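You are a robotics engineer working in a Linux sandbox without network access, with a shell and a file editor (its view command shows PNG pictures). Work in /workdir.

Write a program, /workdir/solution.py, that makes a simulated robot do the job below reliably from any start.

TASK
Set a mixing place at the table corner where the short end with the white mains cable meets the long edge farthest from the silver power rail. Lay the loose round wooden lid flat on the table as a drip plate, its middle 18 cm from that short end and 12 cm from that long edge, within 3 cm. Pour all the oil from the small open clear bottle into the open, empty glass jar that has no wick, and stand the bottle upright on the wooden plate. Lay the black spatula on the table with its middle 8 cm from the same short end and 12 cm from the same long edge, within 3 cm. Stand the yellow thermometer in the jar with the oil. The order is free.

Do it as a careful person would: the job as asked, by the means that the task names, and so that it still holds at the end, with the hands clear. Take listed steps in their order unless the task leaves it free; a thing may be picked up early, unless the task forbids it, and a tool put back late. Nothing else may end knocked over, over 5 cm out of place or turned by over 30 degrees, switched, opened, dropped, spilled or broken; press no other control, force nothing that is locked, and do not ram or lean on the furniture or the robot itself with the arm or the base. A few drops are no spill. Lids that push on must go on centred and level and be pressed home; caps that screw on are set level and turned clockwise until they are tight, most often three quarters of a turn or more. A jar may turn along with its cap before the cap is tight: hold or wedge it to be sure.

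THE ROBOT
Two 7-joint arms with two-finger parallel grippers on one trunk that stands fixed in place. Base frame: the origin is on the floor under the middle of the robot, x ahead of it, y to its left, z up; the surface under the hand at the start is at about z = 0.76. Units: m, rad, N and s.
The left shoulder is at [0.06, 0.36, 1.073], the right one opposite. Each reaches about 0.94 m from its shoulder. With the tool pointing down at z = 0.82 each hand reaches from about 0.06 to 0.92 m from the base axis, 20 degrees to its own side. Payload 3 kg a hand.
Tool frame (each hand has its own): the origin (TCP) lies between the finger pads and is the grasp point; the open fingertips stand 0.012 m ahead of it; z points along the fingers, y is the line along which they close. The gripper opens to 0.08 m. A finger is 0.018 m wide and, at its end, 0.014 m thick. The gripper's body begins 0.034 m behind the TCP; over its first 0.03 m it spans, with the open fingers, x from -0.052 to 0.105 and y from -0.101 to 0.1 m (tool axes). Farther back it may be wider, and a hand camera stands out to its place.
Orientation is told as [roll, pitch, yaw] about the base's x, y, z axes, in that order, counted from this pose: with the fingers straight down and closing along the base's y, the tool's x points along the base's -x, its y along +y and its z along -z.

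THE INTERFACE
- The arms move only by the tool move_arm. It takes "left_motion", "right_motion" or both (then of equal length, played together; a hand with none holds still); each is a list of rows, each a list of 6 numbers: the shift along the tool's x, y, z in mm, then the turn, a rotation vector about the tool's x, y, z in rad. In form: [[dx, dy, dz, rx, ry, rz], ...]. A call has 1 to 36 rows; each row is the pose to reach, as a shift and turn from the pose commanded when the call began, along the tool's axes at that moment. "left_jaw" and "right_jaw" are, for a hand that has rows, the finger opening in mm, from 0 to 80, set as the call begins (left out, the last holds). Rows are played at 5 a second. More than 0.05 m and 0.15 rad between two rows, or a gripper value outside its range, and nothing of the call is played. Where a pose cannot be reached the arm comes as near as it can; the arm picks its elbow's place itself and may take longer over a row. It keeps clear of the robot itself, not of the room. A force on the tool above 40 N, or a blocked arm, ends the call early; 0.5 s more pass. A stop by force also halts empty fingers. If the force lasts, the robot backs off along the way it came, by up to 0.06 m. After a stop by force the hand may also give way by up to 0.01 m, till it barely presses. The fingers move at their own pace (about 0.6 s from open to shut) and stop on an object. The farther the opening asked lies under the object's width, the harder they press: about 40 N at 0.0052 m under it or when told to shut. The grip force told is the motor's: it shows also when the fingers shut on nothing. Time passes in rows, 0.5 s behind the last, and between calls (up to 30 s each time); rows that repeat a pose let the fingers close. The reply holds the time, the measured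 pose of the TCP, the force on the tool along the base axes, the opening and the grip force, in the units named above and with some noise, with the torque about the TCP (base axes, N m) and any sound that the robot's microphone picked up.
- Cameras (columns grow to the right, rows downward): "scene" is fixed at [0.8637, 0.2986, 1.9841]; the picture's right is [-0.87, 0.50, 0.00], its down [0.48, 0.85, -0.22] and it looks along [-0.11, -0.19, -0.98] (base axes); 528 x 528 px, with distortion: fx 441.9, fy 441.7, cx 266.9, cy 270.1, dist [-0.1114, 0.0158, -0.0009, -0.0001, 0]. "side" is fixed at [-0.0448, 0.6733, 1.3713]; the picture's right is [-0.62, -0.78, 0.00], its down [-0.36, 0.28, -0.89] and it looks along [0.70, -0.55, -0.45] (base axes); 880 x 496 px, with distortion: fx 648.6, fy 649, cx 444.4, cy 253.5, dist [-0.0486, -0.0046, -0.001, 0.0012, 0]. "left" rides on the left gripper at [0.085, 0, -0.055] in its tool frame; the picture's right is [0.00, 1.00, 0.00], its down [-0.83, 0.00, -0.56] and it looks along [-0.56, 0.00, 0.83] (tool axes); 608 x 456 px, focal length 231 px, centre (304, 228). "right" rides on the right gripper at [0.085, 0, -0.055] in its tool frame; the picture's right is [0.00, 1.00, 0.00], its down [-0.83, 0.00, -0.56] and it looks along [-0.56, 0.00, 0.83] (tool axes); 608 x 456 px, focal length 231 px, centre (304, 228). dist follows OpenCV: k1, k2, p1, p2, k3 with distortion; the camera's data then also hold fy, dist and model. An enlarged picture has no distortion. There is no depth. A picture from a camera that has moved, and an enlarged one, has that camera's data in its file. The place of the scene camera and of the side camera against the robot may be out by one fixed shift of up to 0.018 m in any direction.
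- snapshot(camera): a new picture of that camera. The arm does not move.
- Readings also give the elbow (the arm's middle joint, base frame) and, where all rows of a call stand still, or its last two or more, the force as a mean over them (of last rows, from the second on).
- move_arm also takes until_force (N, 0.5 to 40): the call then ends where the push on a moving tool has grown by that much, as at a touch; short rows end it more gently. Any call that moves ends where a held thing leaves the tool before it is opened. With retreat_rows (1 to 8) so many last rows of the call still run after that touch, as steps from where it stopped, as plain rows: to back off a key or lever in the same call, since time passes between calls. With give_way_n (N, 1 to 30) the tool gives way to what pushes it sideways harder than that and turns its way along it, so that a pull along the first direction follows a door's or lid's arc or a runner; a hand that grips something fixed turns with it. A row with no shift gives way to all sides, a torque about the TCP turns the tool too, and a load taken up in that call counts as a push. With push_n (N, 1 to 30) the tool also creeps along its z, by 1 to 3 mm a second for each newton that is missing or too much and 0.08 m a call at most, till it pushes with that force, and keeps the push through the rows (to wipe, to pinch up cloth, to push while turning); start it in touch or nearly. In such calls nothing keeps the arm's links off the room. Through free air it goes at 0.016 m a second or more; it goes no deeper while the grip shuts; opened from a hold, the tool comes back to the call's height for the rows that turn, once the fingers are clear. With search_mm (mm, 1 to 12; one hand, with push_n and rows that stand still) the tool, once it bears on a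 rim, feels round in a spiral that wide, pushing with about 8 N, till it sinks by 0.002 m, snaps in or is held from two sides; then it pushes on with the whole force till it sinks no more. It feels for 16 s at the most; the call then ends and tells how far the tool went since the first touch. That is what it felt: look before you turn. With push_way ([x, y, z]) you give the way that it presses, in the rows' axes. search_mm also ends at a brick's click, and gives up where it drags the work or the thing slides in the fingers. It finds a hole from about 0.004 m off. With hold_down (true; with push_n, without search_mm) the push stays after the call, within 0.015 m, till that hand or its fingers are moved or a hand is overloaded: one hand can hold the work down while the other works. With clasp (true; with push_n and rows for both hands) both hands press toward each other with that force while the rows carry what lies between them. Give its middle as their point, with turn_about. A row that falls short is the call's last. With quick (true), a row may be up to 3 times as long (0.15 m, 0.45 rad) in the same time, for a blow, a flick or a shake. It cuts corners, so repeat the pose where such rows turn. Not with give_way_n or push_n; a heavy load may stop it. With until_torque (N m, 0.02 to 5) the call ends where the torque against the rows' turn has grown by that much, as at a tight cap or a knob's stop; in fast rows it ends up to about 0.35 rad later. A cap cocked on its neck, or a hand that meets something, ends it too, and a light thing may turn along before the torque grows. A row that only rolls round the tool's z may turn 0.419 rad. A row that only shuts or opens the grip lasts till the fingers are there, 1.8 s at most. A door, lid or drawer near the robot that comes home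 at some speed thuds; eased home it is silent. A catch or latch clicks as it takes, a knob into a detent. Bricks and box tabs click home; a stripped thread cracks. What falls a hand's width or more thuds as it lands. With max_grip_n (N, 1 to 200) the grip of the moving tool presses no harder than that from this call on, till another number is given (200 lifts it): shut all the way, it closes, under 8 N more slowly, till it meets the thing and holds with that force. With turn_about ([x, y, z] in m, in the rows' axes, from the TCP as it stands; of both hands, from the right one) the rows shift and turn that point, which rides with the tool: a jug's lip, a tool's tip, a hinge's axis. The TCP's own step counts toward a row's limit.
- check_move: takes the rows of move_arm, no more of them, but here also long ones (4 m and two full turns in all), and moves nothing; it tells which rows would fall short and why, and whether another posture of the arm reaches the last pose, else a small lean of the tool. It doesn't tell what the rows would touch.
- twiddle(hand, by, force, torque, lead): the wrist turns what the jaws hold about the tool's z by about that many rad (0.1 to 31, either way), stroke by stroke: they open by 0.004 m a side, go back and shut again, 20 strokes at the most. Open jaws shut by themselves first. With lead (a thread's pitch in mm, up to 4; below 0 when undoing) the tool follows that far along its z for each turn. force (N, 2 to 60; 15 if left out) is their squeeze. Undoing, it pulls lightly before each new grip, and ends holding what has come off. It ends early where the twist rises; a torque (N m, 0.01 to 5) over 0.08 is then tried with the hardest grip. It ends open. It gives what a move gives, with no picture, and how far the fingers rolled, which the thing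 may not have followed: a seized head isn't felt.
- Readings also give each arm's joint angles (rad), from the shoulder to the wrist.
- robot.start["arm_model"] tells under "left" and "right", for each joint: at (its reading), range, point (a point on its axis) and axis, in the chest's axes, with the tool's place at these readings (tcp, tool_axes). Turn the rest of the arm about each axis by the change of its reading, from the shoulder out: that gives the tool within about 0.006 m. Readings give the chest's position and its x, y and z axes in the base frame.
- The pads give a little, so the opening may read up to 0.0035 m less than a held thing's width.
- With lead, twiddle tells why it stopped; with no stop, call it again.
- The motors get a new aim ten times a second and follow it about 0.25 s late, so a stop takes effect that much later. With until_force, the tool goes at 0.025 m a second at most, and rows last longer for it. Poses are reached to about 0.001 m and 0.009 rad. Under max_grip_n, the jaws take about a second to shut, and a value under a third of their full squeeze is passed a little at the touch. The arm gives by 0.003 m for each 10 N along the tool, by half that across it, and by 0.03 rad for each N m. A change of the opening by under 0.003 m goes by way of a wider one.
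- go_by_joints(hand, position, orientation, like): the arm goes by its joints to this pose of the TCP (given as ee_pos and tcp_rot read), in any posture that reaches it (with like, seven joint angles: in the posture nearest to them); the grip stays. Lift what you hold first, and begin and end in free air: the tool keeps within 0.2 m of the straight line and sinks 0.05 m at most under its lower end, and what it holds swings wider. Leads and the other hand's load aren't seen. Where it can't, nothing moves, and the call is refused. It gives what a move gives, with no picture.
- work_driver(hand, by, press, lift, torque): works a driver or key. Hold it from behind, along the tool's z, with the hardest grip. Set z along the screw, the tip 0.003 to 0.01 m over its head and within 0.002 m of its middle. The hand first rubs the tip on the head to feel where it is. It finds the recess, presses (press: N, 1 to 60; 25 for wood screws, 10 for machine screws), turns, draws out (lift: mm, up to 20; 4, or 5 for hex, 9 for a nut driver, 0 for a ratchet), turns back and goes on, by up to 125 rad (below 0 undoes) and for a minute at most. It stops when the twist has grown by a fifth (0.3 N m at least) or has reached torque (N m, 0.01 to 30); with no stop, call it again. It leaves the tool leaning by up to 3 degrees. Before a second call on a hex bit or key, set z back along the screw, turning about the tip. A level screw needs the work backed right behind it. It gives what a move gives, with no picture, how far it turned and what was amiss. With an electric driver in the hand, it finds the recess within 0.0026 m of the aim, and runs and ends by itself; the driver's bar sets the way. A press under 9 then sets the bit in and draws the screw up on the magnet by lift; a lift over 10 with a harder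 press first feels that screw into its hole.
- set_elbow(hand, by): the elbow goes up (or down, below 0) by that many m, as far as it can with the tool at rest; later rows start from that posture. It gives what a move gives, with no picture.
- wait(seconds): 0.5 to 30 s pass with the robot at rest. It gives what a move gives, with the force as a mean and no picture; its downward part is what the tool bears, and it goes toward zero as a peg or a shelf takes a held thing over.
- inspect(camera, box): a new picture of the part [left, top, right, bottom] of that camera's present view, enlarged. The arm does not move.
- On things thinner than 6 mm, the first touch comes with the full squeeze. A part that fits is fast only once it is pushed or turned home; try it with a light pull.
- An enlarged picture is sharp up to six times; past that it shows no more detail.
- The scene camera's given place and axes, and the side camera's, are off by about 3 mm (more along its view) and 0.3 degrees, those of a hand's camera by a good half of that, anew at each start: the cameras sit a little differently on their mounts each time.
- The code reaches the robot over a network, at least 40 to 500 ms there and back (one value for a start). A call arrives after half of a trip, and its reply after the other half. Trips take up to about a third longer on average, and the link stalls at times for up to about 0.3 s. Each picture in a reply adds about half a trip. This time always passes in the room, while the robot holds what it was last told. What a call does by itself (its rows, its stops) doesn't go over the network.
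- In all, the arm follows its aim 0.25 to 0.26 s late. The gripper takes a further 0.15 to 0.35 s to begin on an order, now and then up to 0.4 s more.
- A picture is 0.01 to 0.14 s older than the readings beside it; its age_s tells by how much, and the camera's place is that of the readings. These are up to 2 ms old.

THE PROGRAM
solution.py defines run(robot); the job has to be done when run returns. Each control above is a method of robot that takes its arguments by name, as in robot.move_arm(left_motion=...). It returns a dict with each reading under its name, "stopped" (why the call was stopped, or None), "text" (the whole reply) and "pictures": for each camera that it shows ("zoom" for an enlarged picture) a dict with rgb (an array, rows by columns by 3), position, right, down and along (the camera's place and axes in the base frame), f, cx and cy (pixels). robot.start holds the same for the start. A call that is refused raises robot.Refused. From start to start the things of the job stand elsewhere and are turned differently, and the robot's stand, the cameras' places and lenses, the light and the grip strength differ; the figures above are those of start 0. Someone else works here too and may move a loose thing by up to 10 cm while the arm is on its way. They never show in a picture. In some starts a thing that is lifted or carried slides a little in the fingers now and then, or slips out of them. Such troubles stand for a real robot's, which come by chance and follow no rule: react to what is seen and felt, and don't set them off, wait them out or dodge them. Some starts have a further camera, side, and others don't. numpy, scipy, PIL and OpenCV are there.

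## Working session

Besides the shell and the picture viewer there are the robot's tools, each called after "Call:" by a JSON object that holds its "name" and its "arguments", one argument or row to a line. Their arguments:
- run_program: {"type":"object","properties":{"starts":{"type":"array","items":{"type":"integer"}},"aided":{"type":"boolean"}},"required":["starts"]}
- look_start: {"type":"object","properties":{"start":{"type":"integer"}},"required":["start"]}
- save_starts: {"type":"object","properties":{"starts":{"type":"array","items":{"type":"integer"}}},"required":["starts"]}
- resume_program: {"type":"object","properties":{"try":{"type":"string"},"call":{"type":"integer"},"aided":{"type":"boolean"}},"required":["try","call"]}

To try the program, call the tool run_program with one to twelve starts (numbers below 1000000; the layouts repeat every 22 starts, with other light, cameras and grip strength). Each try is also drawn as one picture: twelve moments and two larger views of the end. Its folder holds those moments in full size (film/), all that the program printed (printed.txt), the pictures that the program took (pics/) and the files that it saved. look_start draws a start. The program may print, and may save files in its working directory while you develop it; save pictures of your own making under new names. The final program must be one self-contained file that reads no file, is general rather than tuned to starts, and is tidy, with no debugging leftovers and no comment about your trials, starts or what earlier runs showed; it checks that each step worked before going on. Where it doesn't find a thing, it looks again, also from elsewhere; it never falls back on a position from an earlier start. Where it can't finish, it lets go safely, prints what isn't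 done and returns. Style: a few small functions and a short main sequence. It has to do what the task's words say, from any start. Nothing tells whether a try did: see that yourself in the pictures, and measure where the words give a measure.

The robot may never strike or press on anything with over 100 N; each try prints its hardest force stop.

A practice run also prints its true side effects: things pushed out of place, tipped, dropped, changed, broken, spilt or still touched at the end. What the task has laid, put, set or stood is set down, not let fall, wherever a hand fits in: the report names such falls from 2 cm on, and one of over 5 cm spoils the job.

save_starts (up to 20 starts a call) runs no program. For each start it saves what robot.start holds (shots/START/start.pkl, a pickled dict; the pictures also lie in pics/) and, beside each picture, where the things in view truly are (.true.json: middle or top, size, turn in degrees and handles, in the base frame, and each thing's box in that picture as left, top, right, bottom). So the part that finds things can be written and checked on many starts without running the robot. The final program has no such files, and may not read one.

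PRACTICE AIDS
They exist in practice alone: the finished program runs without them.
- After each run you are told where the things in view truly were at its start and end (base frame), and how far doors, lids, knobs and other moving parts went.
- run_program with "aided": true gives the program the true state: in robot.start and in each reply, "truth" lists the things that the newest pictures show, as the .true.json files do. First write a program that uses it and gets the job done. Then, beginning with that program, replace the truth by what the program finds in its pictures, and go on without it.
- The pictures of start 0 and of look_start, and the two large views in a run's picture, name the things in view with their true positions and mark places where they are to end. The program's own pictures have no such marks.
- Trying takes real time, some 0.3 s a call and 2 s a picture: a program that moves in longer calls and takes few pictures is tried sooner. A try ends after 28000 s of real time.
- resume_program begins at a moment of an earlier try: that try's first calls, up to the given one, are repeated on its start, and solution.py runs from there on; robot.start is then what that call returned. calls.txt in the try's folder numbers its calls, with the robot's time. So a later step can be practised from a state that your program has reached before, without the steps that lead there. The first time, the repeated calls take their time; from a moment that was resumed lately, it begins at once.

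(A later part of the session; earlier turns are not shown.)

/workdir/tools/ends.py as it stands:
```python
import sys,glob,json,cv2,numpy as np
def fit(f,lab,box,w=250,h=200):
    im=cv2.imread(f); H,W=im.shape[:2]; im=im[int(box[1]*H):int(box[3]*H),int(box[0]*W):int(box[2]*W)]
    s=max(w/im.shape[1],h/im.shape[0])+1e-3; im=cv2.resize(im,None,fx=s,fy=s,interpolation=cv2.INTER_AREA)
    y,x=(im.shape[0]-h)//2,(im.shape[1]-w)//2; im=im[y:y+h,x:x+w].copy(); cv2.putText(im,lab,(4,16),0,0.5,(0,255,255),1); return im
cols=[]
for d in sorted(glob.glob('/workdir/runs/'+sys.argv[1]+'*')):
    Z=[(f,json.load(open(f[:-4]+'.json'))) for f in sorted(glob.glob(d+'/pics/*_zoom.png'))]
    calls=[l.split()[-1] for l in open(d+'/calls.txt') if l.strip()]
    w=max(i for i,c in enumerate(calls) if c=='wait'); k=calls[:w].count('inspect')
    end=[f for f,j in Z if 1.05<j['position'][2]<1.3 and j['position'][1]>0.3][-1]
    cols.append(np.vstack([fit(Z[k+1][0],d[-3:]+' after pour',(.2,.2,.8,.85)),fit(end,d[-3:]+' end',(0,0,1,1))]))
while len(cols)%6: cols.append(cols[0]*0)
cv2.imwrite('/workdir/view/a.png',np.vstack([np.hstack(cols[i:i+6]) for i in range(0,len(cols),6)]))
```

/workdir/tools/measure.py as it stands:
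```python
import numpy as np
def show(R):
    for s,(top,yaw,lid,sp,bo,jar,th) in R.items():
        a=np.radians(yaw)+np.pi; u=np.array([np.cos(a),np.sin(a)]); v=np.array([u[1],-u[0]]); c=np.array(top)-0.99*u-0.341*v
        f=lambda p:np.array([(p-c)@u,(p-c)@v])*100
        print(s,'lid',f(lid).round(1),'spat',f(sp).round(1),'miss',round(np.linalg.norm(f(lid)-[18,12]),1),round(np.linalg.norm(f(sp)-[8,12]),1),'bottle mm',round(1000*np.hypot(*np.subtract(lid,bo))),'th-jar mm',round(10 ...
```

```bash
cd /workdir/tools; md5sum ../solution.py; python3 -c "
from measure import show
A=(1.167,0.417);B=(1.132,0.382);C=(1.202,0.452)
show({411:((1.132,.381),-135,(.405,-.041),(.331,-.109),(.406,-.042),(.467,.102),(.457,.085)),
412:(A,-135,(.436,-.002),(.363,-.07),(.434,-.004),(.518,.146),(.505,.13)),
413:(C,-135,(.474,.032),(.402,-.037),(.472,.034),(.531,.216),(.521,.198)),
414:(A,-135,(.438,-.002),(.365,-.068),(.433,-.005),(.501,.108),(.492,.088)),
415:((.78,.67),-90,(.557,-.136),(.559,-.238),(.556,-.137),(.508,.006),(.493,-.008)),
416:(C,-135,(.474,.035),(.401,-.034),(.473,.03),(.511,.146),(.508,.126)),
417:(A,-135,(.436,.001),(.365,-.064),(.435,-.002),(.503,.155),(.514,.138)),
418:(A,-135,(.44,-.002),(.369,-.071),(.44,-.001),(.471,.147),(.455,.134)),
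419:((1.238,.417),-135,(.514,.001),(.439,-.073),(.505,.002),(.592,.053),(.594,.033)),
420:((1.202,.381),-135,(.475,-.036),(.405,-.107),(.477,-.037),(.54,.132),(.521,.123)),
421:(B,-135,(.404,-.033),(.33,-.102),(.402,-.039),(.459,.127),(.439,.12))})
"; cd ..; python3 tools/ends.py 046
```

```text
175abb1384b6027f58a99a59dada404c  ../solution.py
411 lid [17.8 12.5] spat [ 7.7 12.1] miss 0.6 0.3 bottle mm 1 th-jar mm 20
412 lid [17.7 12. ] spat [ 7.7 11.7] miss 0.3 0.4 bottle mm 3 th-jar mm 21
413 lid [17.8 12.3] spat [ 7.9 12.1] miss 0.4 0.2 bottle mm 3 th-jar mm 21
414 lid [17.8 12.2] spat [ 8.  11.7] miss 0.3 0.3 bottle mm 6 th-jar mm 22
415 lid [18.4 11.8] spat [ 8.2 12. ] miss 0.4 0.2 bottle mm 1 th-jar mm 21
416 lid [18.  12.1] spat [ 8.  11.8] miss 0.1 0.2 bottle mm 5 th-jar mm 20
417 lid [17.9 11.8] spat [ 8.3 11.4] miss 0.2 0.7 bottle mm 3 th-jar mm 20
418 lid [18.  12.3] spat [ 8.1 12.2] miss 0.3 0.2 bottle mm 1 th-jar mm 21
419 lid [18.4 12.3] spat [ 7.9 12.3] miss 0.5 0.3 bottle mm 9 th-jar mm 20
420 lid [18.1 12.2] spat [ 8.1 12.3] miss 0.2 0.3 bottle mm 2 th-jar mm 21
421 lid [18.2 12. ] spat [ 8.1 11.6] miss 0.2 0.4 bottle mm 6 th-jar mm 21
```

View /workdir/runs/046_start413/film.png

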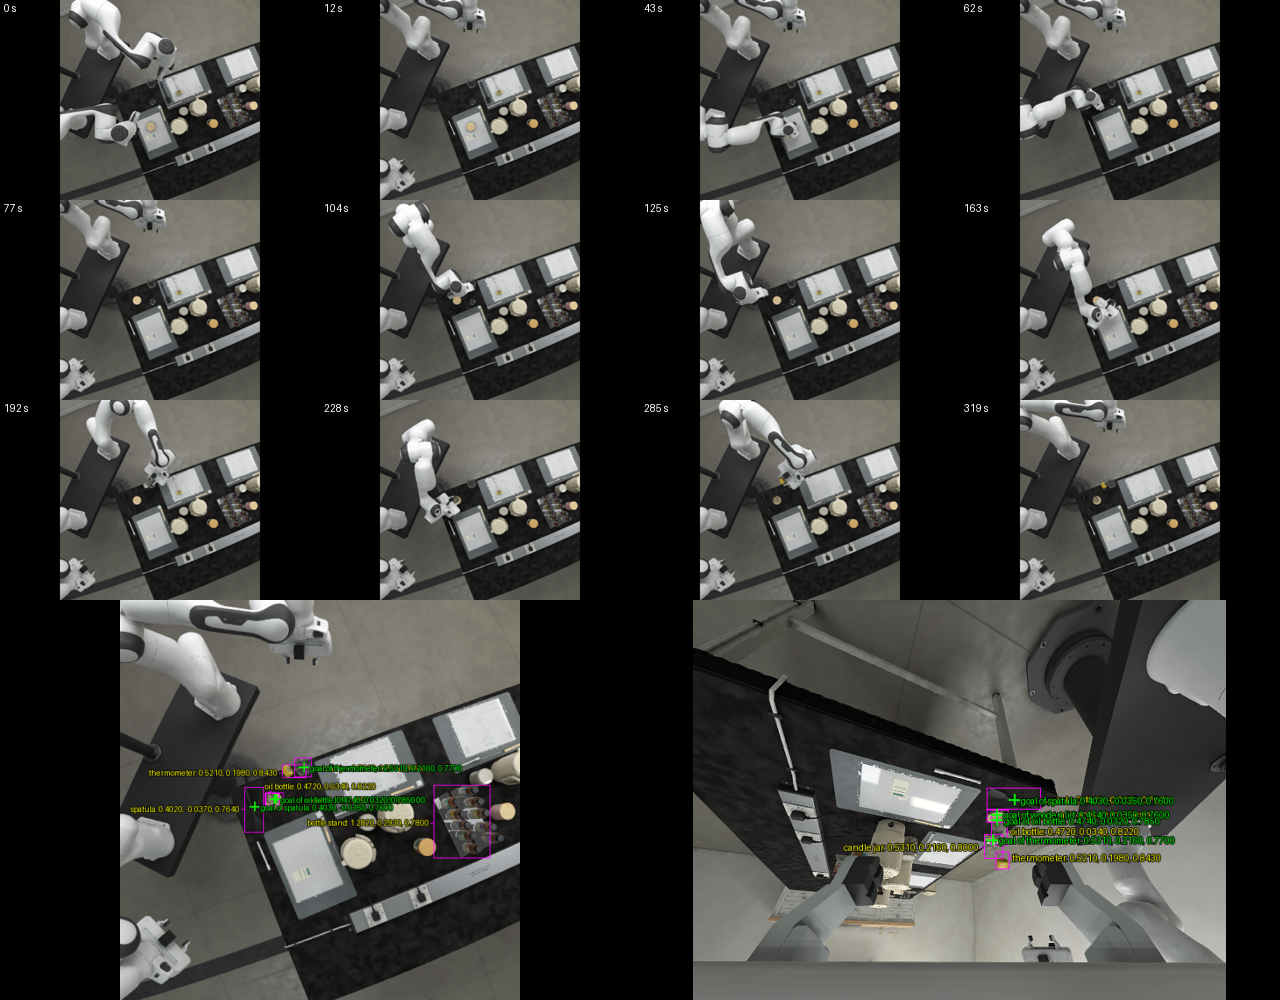

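View /workdir/view/a.png

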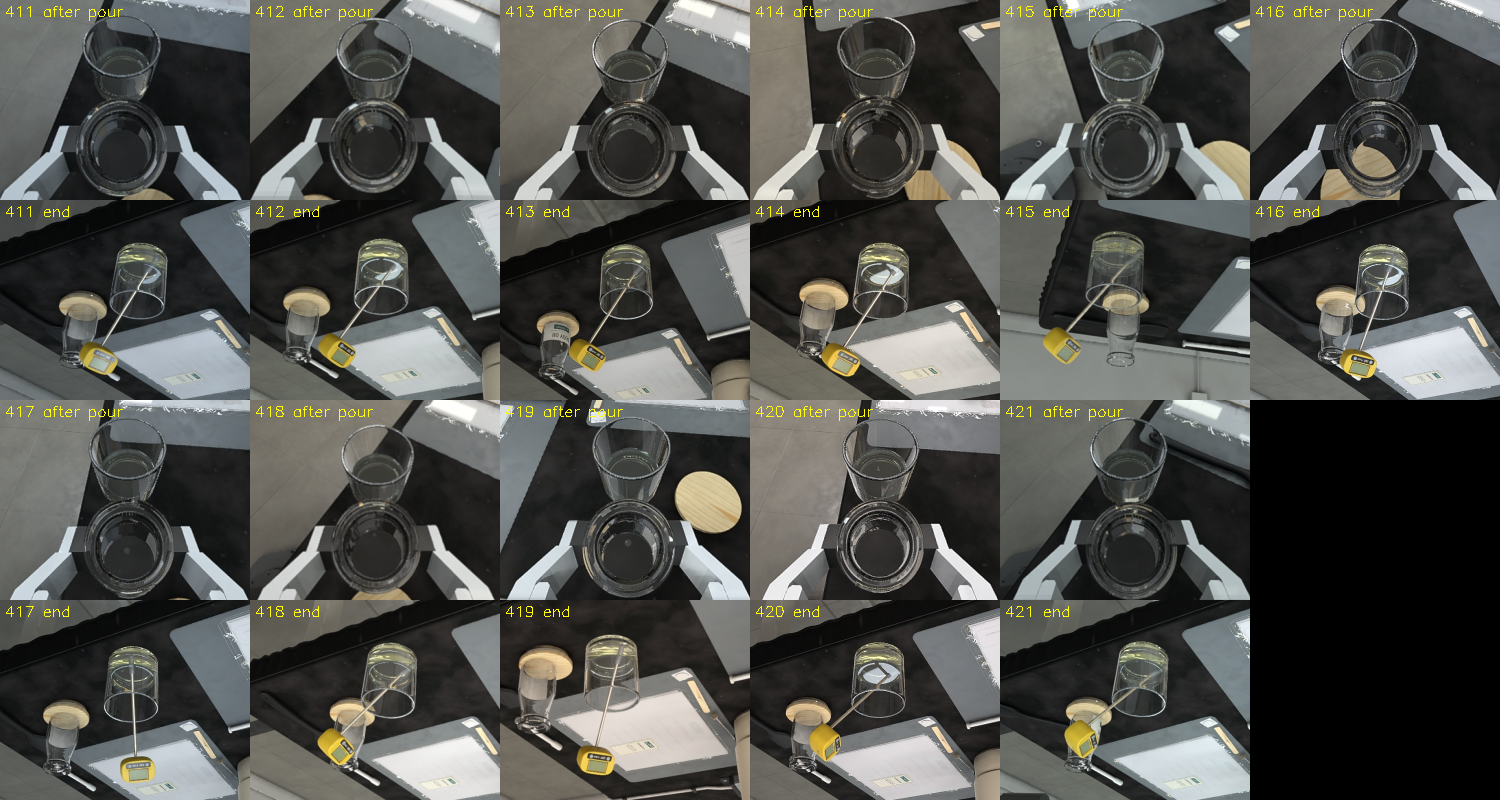

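```bash
cd /workdir; cmp solution.py scratch/solution_v4.py && echo same; ls runs/046_start421; for d in runs/*/; do [ -f $d/solution.py ] && echo "$(basename $d) $(md5sum < $d/solution.py | cut -c1-6) $([ -f $d/log.txt ] && echo dev || echo nolog) $(grep -c truth $d/solution.py)"; done | awk '{split($1,a,"_"); k=a[1]" "$2" "$3" truth="$4; c[k]=c[k]" "substr(a[2],6)} END{for(k in c) print k":"c[k]}' | sort; grep -h "has to wait\|Not done\|Stopped" runs/04[56]*/printed.txt | cut -c1-130
```

```text
same
calls.txt
film
film.png
pics
printed.txt
solution.py
003 889b48 nolog truth=2: 0
004 121955 nolog truth=2: 0
005 6d5585 nolog truth=0: 0
006 7853c1 dev truth=4: 0
007 885470 dev truth=4: 0
008 480521 nolog truth=0: 0
009 3fb2e6 dev truth=4: 0 1 8
010 2f23e7 dev truth=4: 10 2 4 5 7 9
011 cd8e0b nolog truth=1: 4
012 62b920 nolog truth=0: 10 5
013 5a46ce dev truth=2: 0
014 b44456 dev truth=2: 0 3
015 d814bb dev truth=2: 11 12 13 14
016 b71036 dev truth=2: 15 16 17 18 19 20 21 6
017 0093ba nolog truth=0: 6
018 2d217f dev truth=2: 22 23 24 25 26 27 28 29 30 31
019 b5b3f6 dev truth=2: 29 32 33 34 35 36 37 38
020 cce3b8 dev truth=2: 39 40 41 42 43
021 19bd5c dev truth=2: 39 40 41 42
022 0258fe dev truth=2: 41 43 44 45 46
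023 a3c224 dev truth=2: 44 45 46 47 48 49
024 4b839b nolog truth=0: 100 101 102 103 104 105 106 107 108 109
025 4b839b nolog truth=0: 110 111 112 113 114 115 116 117 118 119 120 121
027 fb5ce6 nolog truth=0: 121 219
028 25baf1 dev truth=2: 219
029 13dc87 nolog truth=2: 219
030 13dc87 nolog truth=2: 219
031 13dc87 nolog truth=2: 219
032 13dc87 nolog truth=2: 219
033 1ac9f9 nolog truth=1: 219
034 f2bbfa nolog truth=1: 219
035 23c0db dev truth=2: 219
036 0324e3 dev truth=2: 220 221 222 223 224 225
037 a59413 nolog truth=0: 300 301 302 303 304 305 306 307 308 309 310
038 4dcf66 nolog truth=1: 300
039 4dcf66 nolog truth=1: 300
040 a8bcfb dev truth=2: 300
042 92a356 dev truth=2: 300
043 92a356 dev truth=2: 300
044 92a356 dev truth=2: 300
045 175abb nolog truth=0: 400 401 402 403 404 405 406 407 408 409 410
046 175abb nolog truth=0: 411 412 413 414 415 416 417 418 419 420 421
The spatula has to wait: no free way to grasp the spatula.
The spatula has to wait: the left hand did not get there: stopped in row 13 (left hand): the held thing left the tool; the command
The bottle has to wait: the left hand did not get there: stopped in row 22 (left hand): the held thing left the tool; the commande
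The spatula has to wait: the left hand did not get there: stopped in row 8 (left hand): the held thing left the tool; the commande
The bottle has to wait: the left hand did not get there: stopped in row 15 (left hand): the held thing left the tool; the commande
The lid has to wait: the right hand did not get there: stopped in row 8 (right hand): the held thing left the tool; the commanded 
The spatula has to wait: no free way to grasp the spatula.
```

```bash
cd /workdir; for d in runs/005_* runs/008_* runs/012_* runs/017_* runs/027_*; do echo "== $d $(wc -l < $d/solution.py) lines, $(wc -l < $d/calls.txt) calls"; head -c 300 $d/printed.txt; echo; tail -n 4 $d/solution.py | cut -c1-140; done
```

```text
== runs/005_start0 53 lines, 10 calls
right go [ 0.4  -0.45  1.15] err [-0.6  1.4 -0.3] 0.004 None F [0.8, 0.1, -0.2] gap 0.0799 q [0.003, -0.682, -0.209, 2.485, -0.131, 1.328, -0.129] []
left go [0.68 0.1  1.1 ] err [-1.3  0.3  0.2] 0.003 None F [-0.3, -0.9, 0.1] gap 0.0799 q [0.283, 0.567, 0.199, 1.161, -0.152, 1.644, 1.372] []
left g
        u = proj(c, P - R[:,2]*0.03); s = 0.07*c['f']/np.linalg.norm(P-c['position'])
        z = robot.inspect(camera='side', box=[int(u[0]-s), max(0,int(u[1]-s)), int(u[0]+s), int(u[1]+s)])
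        out.append((h.pose('left'), z['pictures']['zoom']))
    pickle.dump(out, open('hand.pkl','wb'))
== runs/008_start0 45 lines, 12 calls
right go [ 0.55 -0.15  1.15] err [-0.8  0.5  0. ] 0.0 None F [0.4, -0.1, 0.3] gap 0.0799 q [0.271, -0.091, 0.131, 1.969, 0.014, 1.262, 1.967] []
right go [ 0.55 -0.15  1.15] err [0.5 0.  0.1] 0.003 None F [0.0, 0.4, -0.7] gap 0.0799 q [0.316, -0.089, 0.084, 1.967, 0.009, 1.26, 0.394] []
right go [ 0
        h.go('left', [0.55, 0.25, 1.15], ori([0,0,yaw]), hold=2)
        z = robot.inspect(camera='right', box=[184,110,424,290])
        out.append((h.pose('left'), z['pictures']['zoom']))
    pickle.dump(out, open('hand.pkl','wb'))
== runs/012_start10 11 lines, 18 calls
[[-2.8, 2.3, 0.8], [-2.6, 2.5, 0.8], [-2.6, 2.5, 0.9]] [0.0, 0.0, 0.0]
[[0.6, 5.0, 0.9], [0.7, 5.0, 0.5], [0.7, 5.1, 0.5]] [0.0, 0.0, 0.0]
[[1.9, 0.4, -0.4], [1.8, 0.4, -0.3], [1.8, 0.4, -0.3]] [0.0, 0.0, 0.0]
[[0.1, -0.7, 0.5], [0.2, -0.7, 0.7], [0.2, -0.7, 0.6]] [0.0, 0.0, 0.0]
[[0.2, -1.1, 0.6], 
        e=[np.round((r['right_ee_pos']-p)*1000,1).tolist()]
        for s in (0.5,1.5):
            r=robot.wait(seconds=s); e.append(np.round((r['right_ee_pos']-p)*1000,1).tolist())
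        print(e, r['right_tcp_rot'])
== runs/012_start5 11 lines, 18 calls
[[3.3, 1.7, -3.5], [3.4, 1.8, -3.6], [3.4, 1.8, -3.6]] [0.0, 0.0, 0.0]
[[1.0, -0.5, -1.9], [1.0, -0.7, -1.8], [1.0, -0.7, -1.9]] [0.0, 0.0, 0.0]
[[1.1, -0.7, -1.8], [1.0, -0.6, -1.7], [1.0, -0.6, -1.7]] [0.0, 0.0, 0.0]
[[0.1, 0.3, -0.1], [0.1, 0.3, -0.1], [0.1, 0.3, -0.1]] [0.0, 0.0, 0.0]
[[0.2, 0.3
        e=[np.round((r['right_ee_pos']-p)*1000,1).tolist()]
        for s in (0.5,1.5):
            r=robot.wait(seconds=s); e.append(np.round((r['right_ee_pos']-p)*1000,1).tolist())
        print(e, r['right_tcp_rot'])
== runs/017_start6 1109 lines, 147 calls
[-1.164  0.606  1.693  2.11   2.808 -0.574 -3.637] False
t: 278.3
left_ee_pos: [0.4199, 0.5002, 1.1202]
left_tcp_rot: [0.0, -0.351, -1.218]
left_contact_force: [1.3, 0.0, 0.3]
left_wrist_torque: [-0.04, 0.01, 0.04]
left_finger_gap: 0.0796
left_grip_force: 0.2
left_joint angles: [0.937, -1.347, -1.02
    arm=Arm(robot,"left",dict(robot.start)); home=np.array([0.42,0.5,1.12,-deg(70),deg(-20)])
    print(arm.read("joint angles"), arm.reaches([home]))
    arm.swing_to(home); print(arm.readings["text"][:600])
    arm.go([home+[0.05,0,0,0,0]]); print(arm.read("ee_pos"),arm.read("tcp_rot"),arm.read("joint angles"))
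== runs/027_start121 1203 lines, 141 calls
The mixing place is set.

    except (Trouble, robot.Refused) as trouble:
        print(f"Stopped: {trouble}.")
    undone = bench.undone()
    print(f"Not done: {', '.join(undone)}." if undone else "The mixing place is set.")
== runs/027_start219 1203 lines, 100 calls
Not done: lid, bottle, thermometer.

    except (Trouble, robot.Refused) as trouble:
        print(f"Stopped: {trouble}.")
    undone = bench.undone()
    print(f"Not done: {', '.join(undone)}." if undone else "The mixing place is set.")
```

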